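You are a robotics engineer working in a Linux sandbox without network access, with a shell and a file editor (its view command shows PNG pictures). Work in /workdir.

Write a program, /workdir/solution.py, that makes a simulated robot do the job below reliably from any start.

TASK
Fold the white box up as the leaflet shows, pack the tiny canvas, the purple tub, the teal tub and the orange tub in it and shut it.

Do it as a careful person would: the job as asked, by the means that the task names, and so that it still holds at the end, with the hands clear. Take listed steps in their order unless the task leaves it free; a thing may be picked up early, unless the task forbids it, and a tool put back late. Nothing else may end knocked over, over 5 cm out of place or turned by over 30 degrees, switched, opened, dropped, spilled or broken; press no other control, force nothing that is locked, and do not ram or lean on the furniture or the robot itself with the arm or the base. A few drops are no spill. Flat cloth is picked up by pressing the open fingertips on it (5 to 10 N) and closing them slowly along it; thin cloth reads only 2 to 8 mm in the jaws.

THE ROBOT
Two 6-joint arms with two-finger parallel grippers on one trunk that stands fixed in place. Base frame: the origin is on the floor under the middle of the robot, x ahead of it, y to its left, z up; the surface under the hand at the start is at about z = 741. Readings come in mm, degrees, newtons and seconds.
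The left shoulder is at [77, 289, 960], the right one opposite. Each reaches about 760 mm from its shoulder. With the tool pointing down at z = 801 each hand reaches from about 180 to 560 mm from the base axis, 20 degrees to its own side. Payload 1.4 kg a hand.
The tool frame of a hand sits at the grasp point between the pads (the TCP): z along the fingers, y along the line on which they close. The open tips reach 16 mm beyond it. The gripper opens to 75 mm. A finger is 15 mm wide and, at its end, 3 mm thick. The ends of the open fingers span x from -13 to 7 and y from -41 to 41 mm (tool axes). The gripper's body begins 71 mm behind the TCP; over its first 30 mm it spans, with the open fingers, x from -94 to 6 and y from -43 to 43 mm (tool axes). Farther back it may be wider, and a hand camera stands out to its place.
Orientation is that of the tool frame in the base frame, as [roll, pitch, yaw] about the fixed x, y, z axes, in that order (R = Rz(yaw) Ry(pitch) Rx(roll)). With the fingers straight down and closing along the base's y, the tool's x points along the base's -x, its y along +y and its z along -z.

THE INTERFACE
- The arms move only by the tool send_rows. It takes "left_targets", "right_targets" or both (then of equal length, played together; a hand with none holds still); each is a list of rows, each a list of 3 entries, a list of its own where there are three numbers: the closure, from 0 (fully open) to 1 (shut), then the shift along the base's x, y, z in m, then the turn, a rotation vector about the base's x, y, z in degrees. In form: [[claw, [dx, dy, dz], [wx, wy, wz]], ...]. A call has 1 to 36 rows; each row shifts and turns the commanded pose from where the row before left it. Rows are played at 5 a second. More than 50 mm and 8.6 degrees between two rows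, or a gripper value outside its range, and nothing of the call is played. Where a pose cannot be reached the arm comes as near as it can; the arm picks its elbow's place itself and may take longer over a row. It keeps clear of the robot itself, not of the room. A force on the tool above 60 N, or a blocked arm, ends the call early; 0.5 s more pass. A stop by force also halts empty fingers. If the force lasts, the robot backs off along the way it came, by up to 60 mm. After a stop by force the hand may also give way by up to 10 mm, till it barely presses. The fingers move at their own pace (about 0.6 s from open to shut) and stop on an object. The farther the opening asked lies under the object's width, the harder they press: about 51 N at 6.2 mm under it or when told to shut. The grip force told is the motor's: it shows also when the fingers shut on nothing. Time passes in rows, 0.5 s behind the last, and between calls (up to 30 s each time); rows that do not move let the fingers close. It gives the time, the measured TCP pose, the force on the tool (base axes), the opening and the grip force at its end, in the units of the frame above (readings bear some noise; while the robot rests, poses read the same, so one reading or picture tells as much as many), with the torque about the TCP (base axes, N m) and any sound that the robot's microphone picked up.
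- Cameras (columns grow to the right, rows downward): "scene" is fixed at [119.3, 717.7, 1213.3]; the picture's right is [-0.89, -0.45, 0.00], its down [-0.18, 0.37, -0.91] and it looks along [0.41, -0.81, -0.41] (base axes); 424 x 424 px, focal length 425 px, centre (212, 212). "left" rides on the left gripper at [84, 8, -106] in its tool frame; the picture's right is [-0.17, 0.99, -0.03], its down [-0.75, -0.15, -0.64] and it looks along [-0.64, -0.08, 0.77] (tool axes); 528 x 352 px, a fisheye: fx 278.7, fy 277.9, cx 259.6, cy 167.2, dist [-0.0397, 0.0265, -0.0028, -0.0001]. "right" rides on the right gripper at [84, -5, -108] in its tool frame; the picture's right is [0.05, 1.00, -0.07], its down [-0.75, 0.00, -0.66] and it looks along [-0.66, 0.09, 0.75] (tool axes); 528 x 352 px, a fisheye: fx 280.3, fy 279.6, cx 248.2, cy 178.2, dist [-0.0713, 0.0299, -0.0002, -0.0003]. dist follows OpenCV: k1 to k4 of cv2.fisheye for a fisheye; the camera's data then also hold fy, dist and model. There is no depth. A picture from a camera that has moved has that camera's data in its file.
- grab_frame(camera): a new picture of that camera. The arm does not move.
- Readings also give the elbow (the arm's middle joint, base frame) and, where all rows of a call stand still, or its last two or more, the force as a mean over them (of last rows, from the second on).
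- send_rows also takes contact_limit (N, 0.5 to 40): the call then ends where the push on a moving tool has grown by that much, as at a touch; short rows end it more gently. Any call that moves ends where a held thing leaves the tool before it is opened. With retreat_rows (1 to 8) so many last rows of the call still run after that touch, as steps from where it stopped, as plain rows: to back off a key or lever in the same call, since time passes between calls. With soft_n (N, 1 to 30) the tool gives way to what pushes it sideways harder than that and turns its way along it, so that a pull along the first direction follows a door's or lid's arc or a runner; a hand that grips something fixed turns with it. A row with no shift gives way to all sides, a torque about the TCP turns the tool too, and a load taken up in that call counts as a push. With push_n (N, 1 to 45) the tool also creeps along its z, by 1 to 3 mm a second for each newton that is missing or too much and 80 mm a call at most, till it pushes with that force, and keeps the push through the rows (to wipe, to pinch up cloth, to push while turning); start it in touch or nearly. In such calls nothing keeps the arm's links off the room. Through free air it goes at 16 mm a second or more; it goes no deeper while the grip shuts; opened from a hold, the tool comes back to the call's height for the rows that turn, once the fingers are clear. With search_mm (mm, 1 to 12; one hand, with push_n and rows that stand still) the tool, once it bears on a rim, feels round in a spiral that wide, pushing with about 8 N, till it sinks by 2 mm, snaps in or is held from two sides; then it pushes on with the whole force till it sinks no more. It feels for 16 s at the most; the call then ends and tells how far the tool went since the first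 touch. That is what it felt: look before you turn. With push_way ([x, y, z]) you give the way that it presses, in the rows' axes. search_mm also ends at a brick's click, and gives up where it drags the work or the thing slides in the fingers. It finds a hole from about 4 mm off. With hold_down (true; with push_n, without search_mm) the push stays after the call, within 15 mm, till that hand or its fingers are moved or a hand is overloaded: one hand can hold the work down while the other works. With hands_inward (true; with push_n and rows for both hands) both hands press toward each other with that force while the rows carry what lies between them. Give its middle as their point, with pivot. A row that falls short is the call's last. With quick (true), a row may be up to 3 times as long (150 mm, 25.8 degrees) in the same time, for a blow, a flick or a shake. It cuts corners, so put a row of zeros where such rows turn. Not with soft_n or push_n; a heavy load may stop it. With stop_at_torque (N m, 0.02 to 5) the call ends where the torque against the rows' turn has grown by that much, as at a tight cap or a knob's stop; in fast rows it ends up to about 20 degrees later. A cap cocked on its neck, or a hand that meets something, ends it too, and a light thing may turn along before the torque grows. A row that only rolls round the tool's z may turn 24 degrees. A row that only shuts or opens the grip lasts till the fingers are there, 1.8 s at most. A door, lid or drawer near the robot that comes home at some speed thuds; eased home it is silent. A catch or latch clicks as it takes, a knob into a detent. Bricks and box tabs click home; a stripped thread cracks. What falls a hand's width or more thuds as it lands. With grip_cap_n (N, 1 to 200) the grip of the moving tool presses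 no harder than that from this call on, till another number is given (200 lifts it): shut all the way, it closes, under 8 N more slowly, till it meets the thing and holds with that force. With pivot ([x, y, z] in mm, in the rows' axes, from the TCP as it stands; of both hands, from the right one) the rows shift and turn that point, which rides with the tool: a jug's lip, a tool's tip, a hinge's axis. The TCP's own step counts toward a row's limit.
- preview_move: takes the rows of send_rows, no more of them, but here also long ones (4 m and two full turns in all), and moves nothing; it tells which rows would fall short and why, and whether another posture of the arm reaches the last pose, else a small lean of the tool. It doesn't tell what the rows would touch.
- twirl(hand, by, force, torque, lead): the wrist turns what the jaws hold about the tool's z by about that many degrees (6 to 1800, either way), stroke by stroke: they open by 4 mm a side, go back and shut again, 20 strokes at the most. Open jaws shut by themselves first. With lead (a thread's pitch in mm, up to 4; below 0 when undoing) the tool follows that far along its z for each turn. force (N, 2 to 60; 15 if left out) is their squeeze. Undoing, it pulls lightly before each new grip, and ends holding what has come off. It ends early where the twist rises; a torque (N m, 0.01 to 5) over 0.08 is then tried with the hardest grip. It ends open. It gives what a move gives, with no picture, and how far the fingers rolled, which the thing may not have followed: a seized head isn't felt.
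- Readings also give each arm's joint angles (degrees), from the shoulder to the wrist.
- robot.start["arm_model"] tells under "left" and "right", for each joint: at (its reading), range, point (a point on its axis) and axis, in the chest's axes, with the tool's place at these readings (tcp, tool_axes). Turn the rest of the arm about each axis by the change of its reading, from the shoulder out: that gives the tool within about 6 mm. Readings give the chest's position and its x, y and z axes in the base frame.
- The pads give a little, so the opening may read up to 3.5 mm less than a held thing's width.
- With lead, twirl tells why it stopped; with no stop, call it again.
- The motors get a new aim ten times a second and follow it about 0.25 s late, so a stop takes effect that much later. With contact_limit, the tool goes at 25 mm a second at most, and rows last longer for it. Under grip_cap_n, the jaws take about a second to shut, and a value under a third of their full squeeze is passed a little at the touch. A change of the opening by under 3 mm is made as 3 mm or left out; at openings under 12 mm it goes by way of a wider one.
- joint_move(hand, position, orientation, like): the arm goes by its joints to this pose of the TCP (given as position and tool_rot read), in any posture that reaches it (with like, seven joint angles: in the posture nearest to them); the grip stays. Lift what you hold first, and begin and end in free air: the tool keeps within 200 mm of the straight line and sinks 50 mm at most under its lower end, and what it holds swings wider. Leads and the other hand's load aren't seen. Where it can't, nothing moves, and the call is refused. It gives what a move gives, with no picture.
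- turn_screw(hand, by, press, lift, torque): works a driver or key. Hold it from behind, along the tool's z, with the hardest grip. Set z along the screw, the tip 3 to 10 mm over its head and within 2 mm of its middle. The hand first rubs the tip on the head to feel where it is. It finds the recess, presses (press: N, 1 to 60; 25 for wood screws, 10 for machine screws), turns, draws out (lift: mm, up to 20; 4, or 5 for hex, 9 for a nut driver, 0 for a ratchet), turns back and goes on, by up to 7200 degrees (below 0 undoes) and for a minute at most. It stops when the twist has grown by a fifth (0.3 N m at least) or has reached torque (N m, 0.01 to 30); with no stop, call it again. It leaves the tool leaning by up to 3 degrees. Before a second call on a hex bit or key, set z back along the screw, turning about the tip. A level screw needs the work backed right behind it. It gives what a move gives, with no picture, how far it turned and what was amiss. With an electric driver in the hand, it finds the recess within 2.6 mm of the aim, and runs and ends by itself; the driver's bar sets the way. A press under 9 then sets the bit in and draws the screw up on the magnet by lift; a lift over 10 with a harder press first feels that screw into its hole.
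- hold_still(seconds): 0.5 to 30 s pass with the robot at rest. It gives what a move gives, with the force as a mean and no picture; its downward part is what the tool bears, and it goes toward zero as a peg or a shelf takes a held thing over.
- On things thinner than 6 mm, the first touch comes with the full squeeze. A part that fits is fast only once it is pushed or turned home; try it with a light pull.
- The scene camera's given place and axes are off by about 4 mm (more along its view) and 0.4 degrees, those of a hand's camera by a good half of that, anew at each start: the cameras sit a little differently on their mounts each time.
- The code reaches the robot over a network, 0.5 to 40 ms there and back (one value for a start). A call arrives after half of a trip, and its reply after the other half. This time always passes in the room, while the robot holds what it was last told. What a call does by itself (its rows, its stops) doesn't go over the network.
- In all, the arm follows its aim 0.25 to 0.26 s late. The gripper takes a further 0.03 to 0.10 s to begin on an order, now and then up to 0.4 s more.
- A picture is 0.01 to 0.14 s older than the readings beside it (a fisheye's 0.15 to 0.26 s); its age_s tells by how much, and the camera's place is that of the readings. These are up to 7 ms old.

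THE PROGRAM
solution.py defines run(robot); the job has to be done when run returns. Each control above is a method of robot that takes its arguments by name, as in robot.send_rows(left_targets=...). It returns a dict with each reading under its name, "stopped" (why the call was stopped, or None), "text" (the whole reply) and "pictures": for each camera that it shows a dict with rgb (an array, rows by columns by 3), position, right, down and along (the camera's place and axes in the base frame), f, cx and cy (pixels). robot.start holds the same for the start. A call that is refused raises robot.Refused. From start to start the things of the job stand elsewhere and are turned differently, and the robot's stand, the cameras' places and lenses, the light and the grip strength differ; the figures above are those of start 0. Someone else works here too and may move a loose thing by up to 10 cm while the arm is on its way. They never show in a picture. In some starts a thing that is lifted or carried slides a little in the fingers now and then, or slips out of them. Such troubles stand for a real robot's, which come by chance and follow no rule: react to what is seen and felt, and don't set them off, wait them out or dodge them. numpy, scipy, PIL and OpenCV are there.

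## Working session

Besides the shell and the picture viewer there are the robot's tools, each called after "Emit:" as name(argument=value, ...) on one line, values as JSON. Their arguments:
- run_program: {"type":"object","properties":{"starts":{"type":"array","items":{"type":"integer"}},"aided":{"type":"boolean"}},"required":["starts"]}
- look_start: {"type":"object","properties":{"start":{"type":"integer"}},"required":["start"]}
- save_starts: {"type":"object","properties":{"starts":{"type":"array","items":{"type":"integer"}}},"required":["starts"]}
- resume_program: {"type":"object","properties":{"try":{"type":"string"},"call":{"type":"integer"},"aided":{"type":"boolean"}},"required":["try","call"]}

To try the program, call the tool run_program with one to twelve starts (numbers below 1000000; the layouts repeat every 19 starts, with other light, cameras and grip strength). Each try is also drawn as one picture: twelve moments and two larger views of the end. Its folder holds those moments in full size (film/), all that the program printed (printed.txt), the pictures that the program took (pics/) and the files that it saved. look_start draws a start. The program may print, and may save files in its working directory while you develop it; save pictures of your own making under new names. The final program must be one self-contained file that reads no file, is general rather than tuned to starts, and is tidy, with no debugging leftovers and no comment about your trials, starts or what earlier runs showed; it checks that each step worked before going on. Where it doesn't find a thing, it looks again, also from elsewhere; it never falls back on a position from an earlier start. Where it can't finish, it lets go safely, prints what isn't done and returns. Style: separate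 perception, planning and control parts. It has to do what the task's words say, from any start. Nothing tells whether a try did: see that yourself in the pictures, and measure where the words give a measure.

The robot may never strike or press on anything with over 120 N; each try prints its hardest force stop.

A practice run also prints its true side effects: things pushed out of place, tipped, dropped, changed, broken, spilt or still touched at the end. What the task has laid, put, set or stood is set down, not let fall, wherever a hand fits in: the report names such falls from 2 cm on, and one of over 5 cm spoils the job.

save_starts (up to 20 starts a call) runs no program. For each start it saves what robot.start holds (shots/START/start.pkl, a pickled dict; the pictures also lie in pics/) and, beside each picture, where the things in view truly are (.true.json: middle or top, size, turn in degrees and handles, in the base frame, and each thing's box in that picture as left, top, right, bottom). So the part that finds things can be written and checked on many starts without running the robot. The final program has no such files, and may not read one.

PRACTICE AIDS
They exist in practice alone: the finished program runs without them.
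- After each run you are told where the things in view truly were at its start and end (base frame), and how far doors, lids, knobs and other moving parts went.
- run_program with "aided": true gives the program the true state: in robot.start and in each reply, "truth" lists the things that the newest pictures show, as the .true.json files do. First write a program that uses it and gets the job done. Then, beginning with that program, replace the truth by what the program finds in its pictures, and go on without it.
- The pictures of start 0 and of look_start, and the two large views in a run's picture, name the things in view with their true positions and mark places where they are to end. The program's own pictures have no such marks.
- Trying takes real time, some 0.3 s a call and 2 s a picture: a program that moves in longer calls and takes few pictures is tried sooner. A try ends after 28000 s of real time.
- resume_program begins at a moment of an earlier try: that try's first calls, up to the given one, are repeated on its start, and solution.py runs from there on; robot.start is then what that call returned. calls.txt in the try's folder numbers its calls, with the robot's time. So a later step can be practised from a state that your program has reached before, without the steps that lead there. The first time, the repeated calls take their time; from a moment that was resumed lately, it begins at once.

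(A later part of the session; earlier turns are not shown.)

```bash
cd /workdir && ls src dev && wc -l src/* && cat src/a_geom.py src/b_arm.py src/c_box.py
```

```text
dev:
CAL.pkl
L
cal.pkl
calib0.py
cam.py
coll.py
dr
dry.py
dry2.py
dry3.py
e1.py
e2.py
e3.py
e4.py
e5.py
e6.py
e7.py
f.py
fit0.py
g.py
h.py
k1.py
k2.py
k3.py
kin.py
l
lg
lib.py
m1.py
m2.py
m3.py
m4.py
m5.py
m6.py
m7.py
m8.py
mk
mk.sh
model0.py
mx
n.py
o.py
off.py
p.py
q1.py
sheet.py
stub.py
sub.py
t1.py
t2.py
t3.py
t4.py
t5.py
t6.py
t7.py
t8.py
tb.py
top.py
x1.py
x2.py
x3.py
x4.py
x_front.py
x_lid.py
y.py
z.py

src:
a_geom.py
b_arm.py
c_box.py
d_control.py
e_sight.py
f_things.py
g_plan.py
h_layout.py
i_folds.py
j_job.py
   99 src/a_geom.py
  157 src/b_arm.py
  135 src/c_box.py
  103 src/d_control.py
  340 src/e_sight.py
  118 src/f_things.py
  108 src/g_plan.py
  105 src/h_layout.py
  104 src/i_folds.py
  495 src/j_job.py
 1764 total
"""Folds the white mailer box as its leaflet shows, packs three tubs and a canvas into it and shuts it.

The parts, in order: models (arm, box), control, perception, planning, the job's steps.
Lengths are in mm, angles in degrees, forces in N.
"""
import re
from collections import namedtuple
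from copy import copy
from itertools import product

import cv2
import numpy as np
from scipy import ndimage
from scipy.optimize import least_squares
from scipy.spatial import ConvexHull
from scipy.spatial.transform import Rotation

HANDS = ('left', 'right')
OTHER = {'left': 'right', 'right': 'left'}
Pose = namedtuple('Pose', 'p R gap')


class Trouble(Exception):
    """A step could not be done."""


# ======================================================================================== geometry

def vec(*values):
    return np.array(values, float)


X, Y, Z = np.eye(3)
DOWN = np.diag([-1.0, 1.0, -1.0])


def sin(angle):
    return np.sin(np.radians(angle))


def cos(angle):
    return np.cos(np.radians(angle))


def atan2(y, x):
    return np.degrees(np.arctan2(y, x))


def wrap(angle, period=360.0):
    return (angle + period / 2) % period - period / 2


def norm(v):
    return np.linalg.norm(v, axis=-1)


def unit(v):
    return v / np.maximum(norm(v), 1e-9)[..., None]


def rot_x(angle):
    c, s = cos(angle), sin(angle)
    return np.array([[1, 0, 0], [0, c, -s], [0, s, c]])


def rot_y(angle):
    c, s = cos(angle), sin(angle)
    return np.array([[c, 0, s], [0, 1, 0], [-s, 0, c]])


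def rot_z(angle):
    c, s = cos(angle), sin(angle)
    return np.array([[c, -s, 0], [s, c, 0], [0, 0, 1]])


def rot(turn):
    return cv2.Rodrigues(np.radians(np.asarray(turn, float)))[0]


def turn_of(R):
    return Rotation.from_matrix(R).as_rotvec(degrees=True)


def tool(heading, lean=0.0, toward=None):
    """A downward tool whose fingers' slanted backs face `heading` and whose tips lean `toward` an azimuth."""
    toward = heading if toward is None else toward
    return rot_z(toward) @ rot_y(-lean) @ rot_z(heading - toward) @ DOWN


def segment_distance(a0, a1, b0, b1):
    u, v, w = a1 - a0, b1 - b0, a0 - b0
    uu, vv, uv = (u * u).sum(-1) + 1e-9, (v * v).sum(-1) + 1e-9, (u * v).sum(-1)
    uw, vw = (u * w).sum(-1), (v * w).sum(-1)
    s = np.clip((uv * vw - uw * vv) / (uu * vv - uv * uv + 1e-9), 0, 1)
    t = np.clip((uv * s + vw) / vv, 0, 1)
    s = np.clip((uv * t - uw) / uu, 0, 1)
    return norm(w + u * s[..., None] - v * t[..., None])


# ======================================================================================= arm model

OPEN = 75.0
TIP_REACH = 16.0
FINGER_END = 3.0


class Arm:
    """Kinematics of one arm, with the errors that lie between its motors' readings and its true pose."""

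    UPPER, FORE, DROP = 264.0, vec(245, 0, 60), 74.0
    WRIST_TO_TCP = vec(44, 0, 166.3)
    LIMITS = np.array([[-148, 173], [-88, 118], [17, 175], [-88, 88], [2, 178], [-118, 118]], float)
    STIFFNESS = vec(4.0, 5.0, 3.5, 0.22, 0.21, 0.17)  # N m for each degree that a motor is held off its aim
    # Errors: six joint offsets, shift and tilt of the base, sag of two wrist joints (degrees per N m),
    # three link lengths, shift and turn of the camera on its bracket.
    ERROR_MEAN = np.r_[0, 0.8, np.zeros(8), -0.9, 0.65, 0.85, np.zeros(9)]
    ERROR_SPREAD = np.r_[.7, 1, 1, 1.5, 1.5, 1.5, 6, 3, 4, .4, .4, .2, .3, 1.5, 1.5, 1.5, 2.5, 2.5, 2.5, .4, .4, .4]
    # Capsules (two ends and a radius) in the frames of the fingers, the tool and the links behind it.
    FINGER = [(0, 1.5, 13, 0, 12, -62, 7), (-12, 3, 0, -45, 12, -45, 7), (0, 20, -68, -90, 20, -68, 12)]
    LINKS = [[(-20, 22, -88, -70, 22, -88, 24), (-20, -22, -88, -70, -22, -88, 24), (-6, -42, -82, -6, 42, -82, 12),
              (-44, 0, -100, -44, 0, -170, 36), (-10, 0, -131, 94, 0, -119, 16)],
             [(24, 0, -6, 0, 0, -6, 28)],
             [(71, 0, -3, 65, 0, 28, 34), (50, 0, 40, 0, 0, 74, 36)],
             [(11, 0, -2, -192, 0, 85, 48), (-275, 0, 32, -233, 0, 55, 80)]]

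    def __init__(self, hand, chest):
        self.side = 1.0 if hand == 'left' else -1.0
        self.base = vec(*chest) + vec(60, 300 * self.side, 0)
        self.errors = self.ERROR_MEAN.copy()

    def chain(self, q):
        """The TCP, the tool's axes, and each joint's place and axis."""
        R = rot_z(-self.side * q[0])
        shoulder, pitch_axis = self.base + R[:, 0] * 20, R[:, 1]
        R = R @ rot_y(q[1])
        elbow = shoulder + R[:, 2] * self.UPPER
        R = R @ rot_y(q[2] - 90)
        knuckle = elbow + R @ self.FORE
        R = R @ rot_y(q[3] - 90)
        wrist, tilt_axis = knuckle - R[:, 2] * self.DROP, self.side * R[:, 0]
        R = R @ rot_x(self.side * (q[4] - 90))
        roll_axis = self.side * R[:, 2]
        R = R @ rot_z(self.side * q[5]) @ DOWN
        return (wrist + R @ self.WRIST_TO_TCP, R, np.array([self.base, shoulder, elbow, knuckle, wrist, wrist]),
                np.array([-self.side * Z, pitch_axis, pitch_axis, pitch_axis, tilt_axis, roll_axis]))

    def joints(self, p, R):
        """The joint angles for a pose; beyond the arm's length the elbow comes out past its limit."""
        wrist = p - R @ self.WRIST_TO_TCP - self.base
        azimuth = atan2(wrist[1], wrist[0])
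        M = rot_z(-azimuth) @ R @ DOWN
        tilt, pitch, roll = np.degrees(np.arcsin(np.clip(-M[1, 2], -1, 1))), atan2(M[0, 2], M[2, 2]), atan2(M[1, 0], M[1, 1])
        out, up = np.hypot(*wrist[:2]) - 20 + self.DROP * sin(pitch), wrist[2] + self.DROP * cos(pitch)
        fore = norm(self.FORE)
        bend = np.degrees(np.arccos(np.clip((out ** 2 + up ** 2 - self.UPPER ** 2 - fore ** 2) / (2 * self.UPPER * fore), -1, 1)))
        shoulder = atan2(out, up) - atan2(fore * sin(bend), self.UPPER + fore * cos(bend))
        elbow = bend + atan2(self.FORE[2], self.FORE[0])
        return vec(-self.side * azimuth, shoulder, elbow, pitch - shoulder - elbow + 180, 90 + self.side * tilt, self.side * roll)

    def margin(self, p, R):
        """How many degrees the tightest joint has left at a pose."""
        q = self.joints(p, R)
        return float(np.minimum(q - self.LIMITS[:, 0], self.LIMITS[:, 1] - q).min())

    def reaches(self, pose, margin=1.0):
        return self.margin(*self.nominal(pose.p, pose.R)) > margin

    def raised(self, pose, height):
        """A pose moved up, with the tool leaning outward as far as the arm's length asks for it."""
        pose, azimuth = shifted(pose, Z * height), self.azimuth(pose.p)
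        leaning = (turned(pose, pose.p + pose.R[:, 2] * TIP_REACH, vec(sin(azimuth), -cos(azimuth), 0) * lean) for lean in range(0, 25, 4))
        return next((pose for pose in leaning if self.joints(*self.nominal(pose.p, pose.R))[2] > 30), pose)

    def azimuth(self, p):
        return atan2(p[1] - self.base[1], p[0] - self.base[0])

    def loaded_joints(self, p, R, aim=None):
        """The joint angles for a pose, and the torques (N m) on two wrist joints: of weight, and of a missed aim."""
        q = self.joints(p, R)
        _, _, at, axes = self.chain(q)
        masses = [(0.45, (at[3] + at[4]) / 2), (0.4, at[4] + R[:, 2] * 10), (0.7, at[4] + R[:, 2] * 80)]
        levers = [sum(kg * (middle - at[j]) for kg, middle in masses[j - 3:]) for j in (3, 4)]
        torques = 9.81e-3 * vec(*(lever[0] * axis[1] - lever[1] * axis[0] for lever, axis in zip(levers, axes[3:5])))
        if aim is not None:
            torques += ((q - self.joints(aim.p, aim.R)) * self.STIFFNESS)[3:5]
        return q, torques

    def bent(self, q, torques, errors):
        """Where the tool truly is at these joint readings, for a set of errors."""
        q = q + errors[:6]
        q[3:5] += errors[11:13] * torques
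        p, R, at, _ = self.chain(q)
        p = p + errors[13:16] @ unit(np.diff(at[1:5], axis=0))
        tilt = rot_x(errors[9]) @ rot_y(errors[10])
        return self.base + errors[6:9] + tilt @ (p - self.base), tilt @ R

    def actual(self, p, R, aim=None):
        """The true pose for a pose that the motors read."""
        return self.bent(*self.loaded_joints(p, R, aim), self.errors)

    def pressing(self, pose, force, point=None, torque=(0, 0, 0)):
        """The aim with which the soft arm, held at a pose, exerts a force at a point (the fingertips if none)."""
        q = self.joints(*self.nominal(pose.p, pose.R))
        p, R, at, axes = self.chain(q)
        lever = pose.R[:, 2] * TIP_REACH if point is None else point - pose.p
        torques = (axes * (np.cross(p + lever - at, force) / 1000 + torque)).sum(1)
        bent_p, bent_R, _, _ = self.chain(q + torques * (1 / self.STIFFNESS + np.r_[0, 0, 0, self.errors[11:13], 0]))
        return Pose(pose.p + bent_p - p, bent_R @ R.T @ pose.R, pose.gap)

    def nominal(self, p, R, rounds=3):
        """The pose to ask of the motors for a true pose."""
        asked_p, asked_R = p, R
        for _ in range(rounds):
            if self.margin(asked_p, asked_R) < -6:
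                break
            true_p, true_R = self.actual(asked_p, asked_R)
            asked_p, asked_R = asked_p + p - true_p, R @ true_R.T @ asked_R
        return asked_p, asked_R

    def capsules(self, pose):
        """The arm's bulk at a pose: first both fingers (six capsules), then the gripper and the links."""
        p, R, gap = pose
        _, _, at, axes = self.chain(self.joints(p, R))
        ahead, fore = self.side * axes[4], unit(at[3] - at[2])
        frames = [(R, p + R[:, 1] * gap / 2), (R * [1, -1, 1], p - R[:, 1] * gap / 2), (R, p),
                  (np.c_[ahead, np.cross(ahead, R[:, 2]), -R[:, 2]], at[4]),
                  (np.c_[ahead, axes[3], unit(at[3] - at[4])], at[4]),
                  (np.c_[fore, axes[3], np.cross(fore, axes[3])], at[3])]
        parts = [np.array(part, float) for part in [self.FINGER, self.FINGER] + self.LINKS]
        return np.vstack([np.c_[c[:, :3] @ M.T + o, c[:, 3:6] @ M.T + o, c[:, 6]] for c, (M, o) in zip(parts, frames)])

    def own_bulk(self, pose):
        """The arm's capsules as the robot reckons them when it keeps clear of itself."""
        return self.capsules(Pose(*self.nominal(pose.p, pose.R, 1), pose.gap))


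def tips_at(point, R, gap):
    """The pose that puts the middle between the fingertips over a point, their lowest corner at its height."""
    corners = np.array([(x, y * (gap / 2 + FINGER_END), TIP_REACH) for x in (-6, 6.5) for y in (-1, 1)]) @ R.T
    return Pose(point - vec(*(R[:2, 2] * TIP_REACH), corners[:, 2].min()), R, gap)


def pad_at(point, R, gap, side):
    """The pose that puts the end of one pad at a point: the pad that lies toward `side` from the other."""
    return Pose(point - R @ vec(0, np.sign(R[:, 1] @ side) * gap / 2, TIP_REACH), R, gap)


def shifted(pose, shift):
    return pose._replace(p=pose.p + shift)


def turned(pose, pivot, turn):
    M = rot(turn)
    return Pose(pivot + M @ (pose.p - pivot), M @ pose.R, pose.gap)


# ======================================================================================= box model

CARD = 1.6
Panel = namedtuple('Panel', 'parent pivot outward outline')


def cut_blank():
    """The panels of the flat blank. Origin: the floor's middle; +y: toward the front wall; +x: the far side."""
    def across(*half):
        return list(half) + [(-x, y) for x, y in reversed(half)]

    table = {
        'floor': (None, (0, 0), (0, 1), across((86, -79.7), (86, 79.7))),
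        'front': ('floor', (0, 79.7), (0, 1), across((86, 79.7), (86, 131.7))),
        'top': ('front', (0, 131.7), (0, 1), across((83.4, 131.7), (83.4, 136.3))),
        'inner': ('top', (0, 136.3), (0, 1), across((83.4, 136.3), (81, 186), (66, 186), (64, 188), (31, 188), (29, 186))),
        'back': ('floor', (0, -79.7), (0, -1), across((86, -131.7), (86, -79.7))),
        'lid': ('back', (0, -131.7), (0, -1), across((82.7, -283.8), (82.7, -131.7))),
        'flap': ('lid', (0, -283.8), (0, -1), across((67.2, -329), (78.8, -283.8))),
    }
    for name, s in (('far', 1), ('near', -1)):
        for part, parent, pivot, outward, outline in (
                ('side', 'floor', (86, 0), (1, 0), [(86, -77), (138, -77), (138, 77), (86, 77)]),
                ('front ear', name + ' side', (112, 77), (0, 1),
                 [(88.3, 77), (136.8, 77), (136.8, 117), (126.3, 136.2), (88.3, 136.2)]),
                ('back ear', name + ' side', (112, -77), (0, -1),
                 [(88.3, -132.6), (127, -132.6), (136.8, -114.3), (136.8, -77), (88.3, -77)]),
                ('wing', 'lid', (82.7, -208), (1, 0),
                 [(82.7, -279.8), (128, -262.3), (128, -185.5), (120, -168.5), (110, -152.7), (95, -139.2), (82.7, -135)])):
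            table[f'{name} {part}'] = (parent, (s * pivot[0], pivot[1]), (s * outward[0], outward[1]),
                                       [(s * x, y) for x, y in outline[::s]])
    return {name: Panel(parent, vec(*pivot, CARD / 2), vec(*outward, 0), np.array([(x, y, CARD / 2) for x, y in outline]))
            for name, (parent, pivot, outward, outline) in table.items()}


PANELS = cut_blank()


def sprinkle(outline, spacing=10.0):
    """Points on and inside a panel's outline."""
    rim = [a + (b - a) * t for a, b in zip(outline, np.roll(outline, -1, 0))
           for t in np.linspace(0, 1, int(norm(b - a) / spacing * 2) + 1, endpoint=False)]
    (x0, y0, z), (x1, y1, _) = outline.min(0), outline.max(0)
    contour = outline[:, :2].astype(np.float32)
    inside = [(x, y, z) for x in np.arange(x0, x1, spacing) for y in np.arange(y0, y1, spacing)
              if cv2.pointPolygonTest(contour, (float(x), float(y)), False) > 0]
    return np.array(rim + inside)


def rim_samples(spacing):
    """Points along all panels' edges: the panel's number, the place, the outward normal, the crease's number or -1."""
    rows = []
    for number, (name, panel) in enumerate(PANELS.items()):
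        for a, b in zip(panel.outline, np.roll(panel.outline, -1, 0)):
            length, outward = norm(b - a), np.cross(unit(b - a), Z)
            creases = [k for k, (key, other) in enumerate(PANELS.items()) if k and name in (key, other.parent)
                       and abs((np.array([a, b]) - other.pivot) @ other.outward).max() < 0.5]
            count = int(max(length - 3, 0) / spacing)
            rows += [(number, a + (b - a) * (1.5 + (k + 0.5) / count * (length - 3)) / length, outward, (creases + [-1])[0])
                     for k in range(count)]
    return [np.array(column) for column in zip(*rows)]


def carries(parent, name):
    """Whether a panel moves when `parent` is folded."""
    return name is not None and (name == parent or carries(parent, PANELS[name].parent))


NAMES = list(PANELS)
PANEL_POINTS = {name: sprinkle(panel.outline) for name, panel in PANELS.items()}
PANEL_HULLS = {name: ConvexHull(panel.outline[:, :2]).equations for name, panel in PANELS.items()}
CARRIES = np.array([[carries(parent, name) for name in NAMES] for parent in NAMES])
RIM_SPACING = 5.0
RIM_PANEL, RIM_PLACE, RIM_OUTWARD, RIM_CREASE = rim_samples(RIM_SPACING)


class Box:
    """Where the box lies and how far each of its creases is folded (0 flat, 90 as in the shut box)."""

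    def __init__(self, origin, yaw, angles=None):
        self.origin, self.yaw = vec(*origin), float(yaw)
        self.angles = {**dict.fromkeys(PANELS, 0.0), **(angles or {})}
        self.R = rot_z(self.yaw)
        self.frames = {'floor': (self.R, self.origin)}

    def folded(self, angles):
        return Box(self.origin, self.yaw, {**self.angles, **angles})

    def moved(self, origin, yaw):
        return Box(origin, yaw, self.angles)

    def at(self, x, y, z):
        return self.origin + self.R @ vec(x, y, z)

    def local(self, p):
        return (p - self.origin) @ self.R

    def tool(self, heading, lean=0.0, toward=None):
        return self.R @ tool(heading, lean, toward)

    def frame(self, name):
        """The rotation and shift that carry a panel from the flat blank's coordinates to where it is."""
        if name not in self.frames:
            panel = PANELS[name]
            R, t = self.frame(panel.parent)
            M = rot(vec(panel.outward[1], -panel.outward[0], 0) * self.angles[name])
            self.frames[name] = R @ M, t + R @ (panel.pivot - M @ panel.pivot)
        return self.frames[name]

    def on(self, name, flat):
        R, t = self.frame(name)
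        return np.asarray(flat, float) @ R.T + t

    def hinge(self, name):
        """A point on a panel's crease, and the axis about which it folds."""
        panel = PANELS[name]
        R, t = self.frame(panel.parent)
        return R @ panel.pivot + t, R @ np.cross(panel.outward, Z)

    def points(self, names=PANELS):
        return np.vstack([self.on(name, PANEL_POINTS[name]) for name in names])

    def hides(self, points, eye):
        """Which points lie behind a panel, seen from `eye`."""
        hidden = np.zeros(len(points), bool)
        for name, hull in PANEL_HULLS.items():
            R, t = self.frame(name)
            flat, flat_eye = (points - t) @ R - Z * CARD / 2, (eye - t) @ R - Z * CARD / 2
            behind = flat[:, 2] * np.sign(flat_eye[2]) < -1.2
            flat = flat[behind]
            crossing = flat + (flat_eye - flat) * flat[:, 2:] / (flat[:, 2:] - flat_eye[2])
            hidden[behind] |= (crossing[:, :2] @ hull[:, :2].T + hull[:, 2]).max(1) < 1.0
        return hidden
```

```bash
cd /workdir && cat src/d_control.py src/e_sight.py
```

```text
# ========================================================================================= control

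def between(start, goal, step, turn=8.0):
    """Poses on the straight way from one pose to another, the first left out."""
    w = turn_of(goal.R @ start.R.T)
    count = int(max(norm(goal.p - start.p) / step, norm(w) / turn)) + 1
    return [Pose(start.p + (goal.p - start.p) * k / count, rot(w * k / count) @ start.R, goal.gap) for k in range(1, count + 1)]


class Hands:
    """Moves the two hands through true poses and keeps the newest readings."""

    def __init__(self, robot):
        self.robot, self.reading = robot, robot.start
        self.arms = {hand: Arm(hand, robot.start['chest position']) for hand in HANDS}
        self.sent = {hand: self.read(hand) for hand in HANDS}
        self.scene_errors, self.clicks = np.zeros(6), 0

    def read(self, hand):
        """The pose as the motors tell it."""
        R = Rotation.from_euler('xyz', self.reading[hand + '_tool_rot'], degrees=True).as_matrix()
        return Pose(vec(*self.reading[hand + '_position']), R, self.reading[hand + '_finger_gap'])

    def pose(self, hand):
        p, R, gap = self.read(hand)
        return Pose(*self.arms[hand].actual(p, R, self.sent[hand]), gap)

    def aim(self, hand):
        p, R, gap = self.sent[hand]
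        return Pose(*self.arms[hand].actual(p, R), gap)

    def force(self, hand):
        return vec(*self.reading.get(hand + '_mean force', self.reading[hand + '_contact_force']))

    def move(self, hand, *poses, step=30.0, rest=0, **options):
        """Goes straight from pose to pose, `step` mm a row at most, and then stands for `rest` rows."""
        self.move_both({hand: poses}, step, rest, **options)

    def move_both(self, ways, step=30.0, rest=0, **options):
        self.play({hand: self.motor_poses(hand, poses, step) for hand, poses in ways.items()}, rest, options)

    def play(self, rows, rest, options):
        count = max(len(poses) for poses in rows.values()) + rest
        rows = {hand: poses + poses[-1:] * (count - len(poses)) for hand, poses in rows.items()}
        for first in range(0, count, 36):
            self.send({hand: poses[first:first + 36] for hand, poses in rows.items()}, options)

    def grip(self, hand, gap, rest=1, **options):
        self.send({hand: [self.sent[hand]._replace(gap=gap)] * (1 + rest)}, options)

    def rise(self, hand, height):
        self.move(hand, self.arms[hand].raised(self.aim(hand), height))

    def approach(self, hand, goal):
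        """Goes straight to a pose nearby, with the sag that the arm shows now made up for, and settles there."""
        aim = shifted(goal, Z * np.clip(self.aim(hand).p[2] - self.pose(hand).p[2], 0, 8))
        self.move(hand, aim if self.arms[hand].reaches(aim) else goal, step=12, rest=1)
        self.settle(hand, goal)

    def settle(self, hand, goal, within=1.3, most=12.0):
        """Asks for more than the goal, by `most` mm at the most, till the soft arm has got there."""
        for _ in range(3):
            miss = goal.p - self.pose(hand).p
            if norm(miss) < within:
                break
            aim = self.aim(hand)
            extra = aim.p + miss - goal.p
            aim = shifted(aim, miss - extra * max(0.0, 1 - most / max(norm(extra), 1e-6)))
            if self.arms[hand].reaches(aim):
                self.move(hand, aim, rest=1)

    def motor_poses(self, hand, poses, step):
        arm, last, asked = self.arms[hand], self.aim(hand), [self.sent[hand]]
        for goal in poses:
            for pose in between(last, goal, step):
                p, R = arm.nominal(pose.p, pose.R)
                if arm.margin(p, R) < 0.3:
                    raise Trouble(f'the {hand} hand cannot reach {np.round(pose.p)}')
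                asked += between(asked[-1], Pose(p, R, pose.gap), 49.0, 8.5)
            last = goal
        return asked[1:]

    def send(self, poses, options):
        targets = {}
        for hand, way in poses.items():
            targets[hand + '_targets'] = [
                [float(np.clip(1 - b.gap / OPEN, 0, 1)), ((b.p - a.p) / 1000).tolist(), turn_of(b.R @ a.R.T).tolist()]
                for a, b in zip([self.sent[hand]] + way, way)]
        try:
            self.reading = self.robot.send_rows(**targets, **options)
        except self.robot.Refused as refusal:
            raise Trouble(f'a move was refused: {refusal}')
        self.clicks += self.reading['text'].count('click')
        short = self.reading['stopped'] or ('out of reach' in self.reading['text'] and 'out of reach')
        ways = {**{hand: [self.sent[hand]] * len(way) for hand in HANDS}, **poses}
        self.sent = {hand: self.read(hand)._replace(gap=way[-1].gap) if short else way[-1] for hand, way in ways.items()}
        if short and 'left the tool' in short:
            # Card that gives way between the fingers reads like a lost load; whoever carries a thing checks the gap.
            row = re.search(r'row (\d+)', self.reading['text'])
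            done = min(int(row.group(1)) if row else 1, len(way) - 1)
            self.play({hand: between(self.sent[hand], way[done], 49.0, 8.5) + way[done + 1:] for hand, way in ways.items()}, 0, options)
        elif short:
            raise Trouble(f'a move ended early: {short}')


# ============================================================================= perception: cameras

def sample(image, uv):
    """The image's values at fractional pixels; 0 outside it."""
    rows = uv.reshape(-1, uv.shape[-2], 2).astype(np.float32)
    return cv2.remap(image, rows, None, cv2.INTER_LINEAR).reshape(uv.shape[:-1] + image.shape[2:])


class View:
    """One picture, with its camera's true place and the parts of the robot that may stand in its way."""

    def __init__(self, name, picture, hands):
        self.name, self.rgb = name, np.asarray(picture['rgb'])
        self.focal, self.centre = vec(picture['f'], picture.get('fy', picture['f'])), vec(picture['cx'], picture['cy'])
        self.fisheye = picture.get('dist')
        u, _, vt = np.linalg.svd(np.c_[picture['right'], picture['down'], picture['along']])
        self.mount = vec(*picture['position']), u @ vt
        self.arm = hands.arms.get(name)
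        if self.arm:
            p, R, self.gap = hands.read(name)
            self.mount = (self.mount[0] - p) @ R, R.T @ self.mount[1]
            self.joints = self.arm.loaded_joints(p, R, hands.sent[name])
        self.locate(hands)
        self.bulk = np.vstack([hands.arms[hand].capsules(hands.pose(hand))[:9 if hand == name else None] for hand in HANDS])
        self.smooth = cv2.GaussianBlur(self.rgb.astype(np.float32), (0, 0), 0.8)
        tones = self.smooth @ np.float32([[0, 0.8], [0.2, 0.2], [0.8, 0]]) + 10
        level = cv2.blur(cv2.dilate(tones, np.ones((7, 7))), (5, 5))
        self.slopes = np.dstack([np.gradient(tones, axis=axis) / level for axis in (1, 0)])

    def locate(self, hands):
        self.p, self.R = self.place(self.arm.errors if self.arm else hands.scene_errors)

    def place(self, errors):
        """The camera's position and axes, given the errors of what it stands on."""
        shift, turn = errors[-6:-3], rot(errors[-3:])
        p, R = self.arm.bent(*self.joints, errors) if self.arm else (np.zeros(3), np.eye(3))
        return p + R @ (self.mount[0] + shift), R @ turn @ self.mount[1]

    def lens(self, points):
        if self.fisheye is None:
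            return points[..., :2] / np.maximum(points[..., 2:], 1e-6) * self.focal + self.centre
        radius = np.maximum(np.hypot(points[..., 0], points[..., 1]), 1e-9)
        return points[..., :2] * (self.bend(np.arctan2(radius, points[..., 2])) / radius)[..., None] * self.focal + self.centre

    def bend(self, angle):
        k, square = self.fisheye, np.minimum(angle ** 2, 2.0)
        return angle * (1 + square * (k[0] + square * (k[1] + square * (k[2] + square * k[3]))))

    def project(self, points):
        return self.lens((points - self.p) @ self.R)

    def rays(self, uv):
        flat = (uv - self.centre) / self.focal
        radius = np.maximum(norm(flat), 1e-9)[..., None]
        angles = np.linspace(0, 1.5, 301)
        angle = np.arctan(radius) if self.fisheye is None else np.interp(radius, self.bend(angles), angles)
        return np.concatenate([flat * np.sin(angle) / radius, np.cos(angle)], -1) @ self.R.T

    def on_level(self, uv, z):
        rays = self.rays(uv)
        return self.p + rays * (z - self.p[2]) / np.minimum(rays[..., 2:], -0.02)

    def frames(self, uv, border=4):
        """Which pixels lie inside the picture and inside a fisheye's circle."""
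        size = vec(*self.rgb.shape[1::-1])
        inside = ((uv > border) & (uv < size - border)).all(-1)
        return inside if self.fisheye is None else inside & (norm((uv - self.centre) / self.focal) < 1.0)

    def sees(self, points):
        """Which points are in the picture and not behind the robot."""
        seen = self.frames(self.project(points))
        clear = segment_distance(self.p, points[seen, None], self.bulk[:, :3], self.bulk[:, 3:6]) - self.bulk[:, 6]
        seen[seen] = clear.min(1) > 1.0
        return seen


# ================================================================================= perception: box

class Edges:
    """The box's edges that a view should show, and how much the picture looks like an edge across each of them."""

    STEP = 0.5

    def __init__(self, view, box, reach, panel='floor'):
        frames = [box.frame(name) for name in NAMES]
        index = np.flatnonzero(CARRIES[NAMES.index(panel), RIM_PANEL])
        R, t = (np.array(column)[RIM_PANEL[index]] for column in zip(*frames))
        points = np.einsum('nij,nj->ni', R, RIM_PLACE[index]) + t
        facing = np.sign((R[:, :, 2] * (view.p - points)).sum(1))
        points += R[:, :, 2] * facing[:, None] * CARD / 2
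        folded = vec(*box.angles.values())[RIM_CREASE[index]] > 35
        keep = (RIM_CREASE[index] < 0) | (folded & (facing < 0))
        keep[keep] = view.sees(points[keep])
        keep[keep] = ~box.hides(points[keep], view.p)
        self.index, self.points, R = index[keep], points[keep], R[keep]
        self.panel = RIM_PANEL[self.index]
        outward = np.einsum('nij,nj->ni', R, RIM_OUTWARD[self.index])
        self.uv = view.project(self.points)
        per_mm = np.stack([view.project(self.points + axis * 0.1) - self.uv for axis in (X, Y, Z)], -1) * 10
        along = np.einsum('nij,nj->ni', per_mm, np.cross(R[:, :, 2], outward)) * facing[keep, None]
        self.weight = np.minimum(1.0, norm(along) * RIM_SPACING / 4)
        self.across = unit(along)[:, ::-1] * [-1, 1]
        self.pixels_per_mm = np.einsum('ni,nij->nj', self.across, per_mm)
        self.offsets = np.arange(-reach, reach + 0.1, self.STEP)
        self.evidence = np.zeros((0, len(self.offsets)))
        if keep.any():
            uv = self.uv[:, None] + self.offsets[:, None] * self.across[:, None]
            # A cut edge that faces the camera is a dark band; beyond it, or beyond an averted one, anything may show.
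            band = np.maximum(-CARD * facing[keep] * (self.pixels_per_mm * R[:, :, 2]).sum(1), 0)
            darker = -self.change(view, uv, along)[..., 0]
            beyond = self.change(view, uv + (band[:, None] * self.across)[:, None], along)
            beyond = np.maximum(abs(beyond).max(-1), beyond[..., 1] - beyond[..., 0])
            strength = 0.6 * np.maximum(darker, 0) + 0.5 * beyond
            self.evidence = strength / (strength + 0.04)

    def change(self, view, uv, along):
        """The change per pixel of the picture's bluish and reddish tones across the edges, less that along them."""
        slopes = sum(sample(view.slopes, uv + along[:, None] * k) for k in (-3, -1, 1, 3)).reshape(uv.shape + (2,)) / 4
        across, lengthwise = (np.einsum('ni,nkit->nkt', way, slopes) for way in (self.across, unit(along)))
        return np.sign(across) * np.maximum(abs(across) - 0.7 * abs(lengthwise), 0)

    def score(self):
        return float(self.weight @ (self.evidence.max(1) - 0.42))

    def found(self):
        """For each point, how many pixels off the edge was found, and how far that can be trusted."""
        reach = self.offsets[-1]
        peaks = self.evidence[:, 1:-1] * (self.evidence[:, 1:-1] >= np.maximum(self.evidence[:, :-2], self.evidence[:, 2:]))
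        rows, best = np.arange(len(peaks)), (peaks * (1 - 0.3 * abs(self.offsets[1:-1]) / reach)).argmax(1)
        before, at, after = (self.evidence[rows, best + k] for k in range(3))
        offset = self.offsets[best + 1] + self.STEP * np.clip((before - after) / 2 / np.minimum(before - 2 * at + after, -1e-6), -1, 1)
        trust = np.clip((peaks[rows, best] - 0.3) / 0.35, 0, 1) / (1 + (offset / max(0.8, reach / 4)) ** 2)
        return offset, self.weight * trust

    def per_degree(self, pivot, axis):
        return np.radians((np.cross(axis, self.points - pivot) * self.pixels_per_mm).sum(1))


def slide(views, box, span=24, turn=6):
    """Tries the box at all places and headings near the given one. Gives the best and its score."""
    grid = np.array(list(product(np.arange(-span, span + 1, 2.0), np.arange(-span, span + 1, 2.0), np.arange(-turn, turn + 0.1, 0.75))))
    scores = np.zeros(len(grid))
    for view in views:
        edges = Edges(view, box, 2 * span + 10)
        evidence = ndimage.maximum_filter1d(edges.evidence[::2], 7, axis=1)
        evidence = evidence - evidence.mean(1, keepdims=True)
        moves = np.c_[edges.pixels_per_mm[:, :2], edges.per_degree(box.origin, Z)][::2]
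        columns = np.clip(((grid @ moves.T + edges.offsets[-1]) / Edges.STEP + 0.5).astype(int), 0, len(edges.offsets) - 1)
        scores += evidence[np.arange(len(moves)), columns] @ edges.weight[::2]
    x, y, yaw = grid[(scores - 0.03 * norm(grid * [1, 1, 3])).argmax()]
    return box.moved(box.origin + vec(x, y, 0), box.yaw + yaw), scores.max()


def swing(views, box, name, low, high):
    """Tries a panel at all angles in a range. Gives the box at the best, and its lead over those more than 10 off."""
    angles = np.arange(low, high + 0.1, 2.0)
    scores = np.array([sum(Edges(view, box.folded({name: angle}), 1.5, name).score() for view in views) for angle in angles])
    best = angles[scores.argmax()]
    return box.folded({name: best}), scores.max() - scores[abs(angles - best) > 10].max(initial=0.0)


Fit = namedtuple('Fit', 'box views covariance support count')


def fit(views, box, spread, play=(0.7, 0.2), reaches=(6, 4, 3, 2, 2)):
    """Fits the box's place, heading and angles, and each camera's place, to the edges in the views.

    `spread` tells how far x, y, the heading and each panel's angle may be off; `play` the same for a camera.
    """
    views = [copy(view) for view in views]
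    prior = np.diag(np.r_[spread, np.tile(np.repeat(play, 3), len(views))] ** -2.0)
    total, own = np.zeros(len(prior)), len(spread)
    for reach in reaches:
        normal, pull, hits, count = prior.copy(), -prior @ total, 0.0, 1e-6
        for k, view in enumerate(views):
            edges = Edges(view, box, reach)
            offset, trust = edges.found()
            slopes = np.zeros((len(offset), len(prior)))
            slopes[:, :3] = np.c_[edges.pixels_per_mm[:, :2], edges.per_degree(box.origin, Z)]
            for j, name in enumerate(NAMES[1:], 1):
                slopes[:, 2 + j] = edges.per_degree(*box.hinge(name)) * CARRIES[j, edges.panel]
            slopes[:, own + 6 * k:][:, :6] = -np.c_[edges.pixels_per_mm, np.transpose([edges.per_degree(view.p, a) for a in (X, Y, Z)])]
            normal += slopes.T * trust @ slopes
            pull += slopes.T @ (trust * offset)
            hits, count = hits + trust.sum(), count + edges.weight.sum()
        step = np.linalg.solve(normal, pull)
        total += step
        box = Box(box.origin + vec(*step[:2], 0), box.yaw + step[2], {name: box.angles[name] + a for name, a in zip(NAMES[1:], step[3:own])})
        for view, change in zip(views, step[own:].reshape(-1, 6)):
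            view.p, view.R = view.p + change[:3], rot(change[3:]) @ view.R
    return Fit(box, views, np.linalg.inv(normal), hits / count, hits)


def spreads(shift, turn, angle, **angles):
    return np.r_[shift, shift, turn, [angles.get(name, angle) for name in NAMES[1:]]]


def track(views, box, changed=()):
    """Finds the box near where it is thought to be, with the `changed` panels at any angle."""
    box = fit(views, slide(views, box)[0], spreads(5, 2, 3), play=(1.5, 0.3)).box
    for name in changed:
        box, _ = swing(views, box, name, -24, 126)
    return fit(views, box, spreads(5, 2, 3), play=(1.5, 0.3), reaches=(4, 3, 2, 2))


CELL = 4.0
GROUND = np.stack(np.meshgrid(np.arange(60, 900, CELL), np.arange(-760, 700, CELL), indexing='ij'), -1)


def ground_at(z):
    return np.dstack([GROUND, np.full(GROUND.shape[:2], z)])


def cell_of(points):
    """The column and row in the table's map."""
    return ((points[..., :2] - GROUND[0, 0]) / CELL)[..., ::-1]


def footprint(box):
    mask = np.zeros(GROUND.shape[:2], np.uint8)
    for name, panel in PANELS.items():
        cv2.fillPoly(mask, [np.round(cell_of(box.on(name, panel.outline))).astype(np.int32)], 1)
    return mask > 0


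def distance_to(mask):
    return ndimage.distance_transform_edt(~mask) * CELL


def tint(colours):
    """A colour without its brightness: red and blue against green, as logarithms."""
    logs = np.log(colours + 6.0)
    return logs[..., ::2] - logs[..., 1:2]


def from_above(view, z):
    """The picture laid onto the table's map, and which cells it shows."""
    points = ground_at(z)
    return sample(view.smooth, view.project(points)), view.sees(points)


def find_blank(views, z):
    """Looks all over the table for the flat blank: its shape in white, with wood round it."""
    whiteness = np.zeros(GROUND.shape[:2], np.float32)
    ahead = (abs(GROUND - [440, 0]) < [220, 380]).all(-1)
    for view in views:
        colours, seen = from_above(view, z)
        warmth, lit = tint(colours) @ [1, -1], seen & (colours.max(-1) > 70)
        if (lit & ahead).sum() > 2000:
            white, wood = np.percentile(warmth[lit & ahead], [5, 80])
            whiteness += lit * np.clip((white + wood - 2 * warmth) / max(wood - white, 0.3) * 2, -1, 1)
    best, middle = None, GROUND[105, 180]
    for yaw in range(-180, 180, 2):
        shape = footprint(Box((*middle, z), yaw))[5:206, 80:281]
        pattern = (shape & (distance_to(~shape) < 30)).astype(np.float32) - (~shape & (distance_to(shape) < 26))
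        match = cv2.filter2D(whiteness, -1, pattern, borderType=cv2.BORDER_CONSTANT)
        if best is None or match.max() > best[0]:
            best = match.max(), Box((*GROUND[np.unravel_index(match.argmax(), match.shape)], z), yaw)
    return best[1]


# ========================================================================= perception: calibration

SEEN_TIPS = np.array([(6.3, -38.75, 15.5), (6.3, 38.75, 15.5)])


def find_tip(view, tip):
    """The pixel of an open finger's tip, or None where its dark wedge doesn't stand out."""
    at, behind = view.lens((np.array([tip, tip + [-8, np.sign(tip[1]) * 1.5, -5]]) - view.mount[0]) @ view.mount[1])
    up = unit(behind - at)
    aside = vec(up[1], -up[0])
    columns, rows = np.meshgrid(np.arange(-24, 24.1, 0.25), np.arange(-22, 34, 0.25))
    patch = sample(view.rgb.max(2).astype(np.float32), at + columns[..., None] * aside + rows[..., None] * up)
    patch = cv2.GaussianBlur(patch, (0, 0), 2)
    dark, light = np.percentile(patch[-40:], 15), np.median(patch[:40])
    if light < dark * 1.6 + 15:
        return None
    for _ in range(2):
        labels, _ = ndimage.label(patch < (dark + light) / 2)
        if not labels[-1].any():
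            return None
        finger = labels == np.bincount(labels[-1])[1:].argmax() + 1
        width = finger.sum(1)
        end = np.argmax(width >= 8)
        if not 16 <= end < len(width) - 50:
            return None
        middle = max(int(np.flatnonzero(finger[end + 6]).mean()), 10)
        light = np.median(patch[end - 16:end - 8, middle - 10:middle + 10])
        dark = np.median(patch[end + 16:end + 32][finger[end + 16:end + 32]])
    if not (16 < width[end + 10] < 42 and 36 < width[end + 40] < 80):
        return None
    return at + columns[0][finger[end + 6]].mean() * aside + rows[end, 0] * up


class Calibration:
    """Learns the errors of the arms and cameras from pictures of the flat blank, whose shape is known."""

    def __init__(self, hands):
        self.hands, self.blanks, self.sightings, self.tips = hands, [], [], {hand: [] for hand in HANDS}

    def add(self, view):
        """Finds where a camera stands against the blank as it lies now."""
        blank, _ = slide([view], self.blanks[-1])
        found = fit([view], blank, spreads(0.01, 0.01, 0.01, **{name: 2 for name in NAMES if blank.angles[name] > 8}), play=(30, 5), reaches=(14, 10, 8, 6, 4, 3, 2, 2))
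        if found.support < 0.55 or found.count < 45:
            return False
        doubt = found.covariance[-6:, -6:] * 0.7 + np.diag([0.35] * 3 + [0.08] * 3) ** 2
        self.sightings.append((view, len(self.blanks) - 1, blank.local(found.views[0].p), blank.R.T @ found.views[0].R,
                               np.linalg.inv(np.linalg.cholesky(doubt))))
        tips = [find_tip(view, tip) for tip in SEEN_TIPS] if view.arm and view.gap > OPEN - 0.5 else [None]
        if all(tip is not None for tip in tips):
            self.tips[view.name].append((view, tips))
        return True

    def solve(self):
        """Sets the errors that explain all sightings best, and gives the blank as it lies now."""
        parts = {'left': slice(0, 22), 'right': slice(22, 44), 'scene': slice(44, 50)}
        places = np.ravel([(*blank.origin, blank.yaw) for blank in self.blanks])
        mean = np.r_[Arm.ERROR_MEAN, Arm.ERROR_MEAN, np.zeros(6), places]
        spread = np.r_[Arm.ERROR_SPREAD, Arm.ERROR_SPREAD, [5] * 3, [0.4] * 3, np.full(len(places), 30)]

        def misses(x):
            out, blanks = [(x - mean) / spread], [Box(place[:3], place[3]) for place in x[50:].reshape(-1, 4)]
            for view, number, p, R, weights in self.sightings:
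                true_p, true_R = view.place(x[parts[view.name]])
                out.append(weights @ np.r_[true_p - blanks[number].at(*p), turn_of(true_R @ (blanks[number].R @ R).T)])
            for hand in filter(self.tips.get, HANDS):
                view, errors = self.tips[hand][0][0], x[parts[hand]]
                pixels = view.lens((SEEN_TIPS - view.mount[0] - errors[-6:-3]) @ rot(errors[-3:]) @ view.mount[1])
                out.append((pixels - np.median([tips for _, tips in self.tips[hand]], 0)).ravel() / 0.15)
            return np.concatenate(out)

        first = np.r_[self.hands.arms['left'].errors, self.hands.arms['right'].errors, self.hands.scene_errors, places]
        x = least_squares(misses, first, loss='soft_l1', f_scale=2, x_scale=spread, ftol=1e-4).x
        self.hands.arms['left'].errors, self.hands.arms['right'].errors, self.hands.scene_errors = (x[part] for part in parts.values())
        self.blanks = [blank.moved(place[:3], place[3]) for blank, place in zip(self.blanks, x[50:].reshape(-1, 4))]
        self.misses = misses(x)[len(x):]
        return self.blanks[-1]
```

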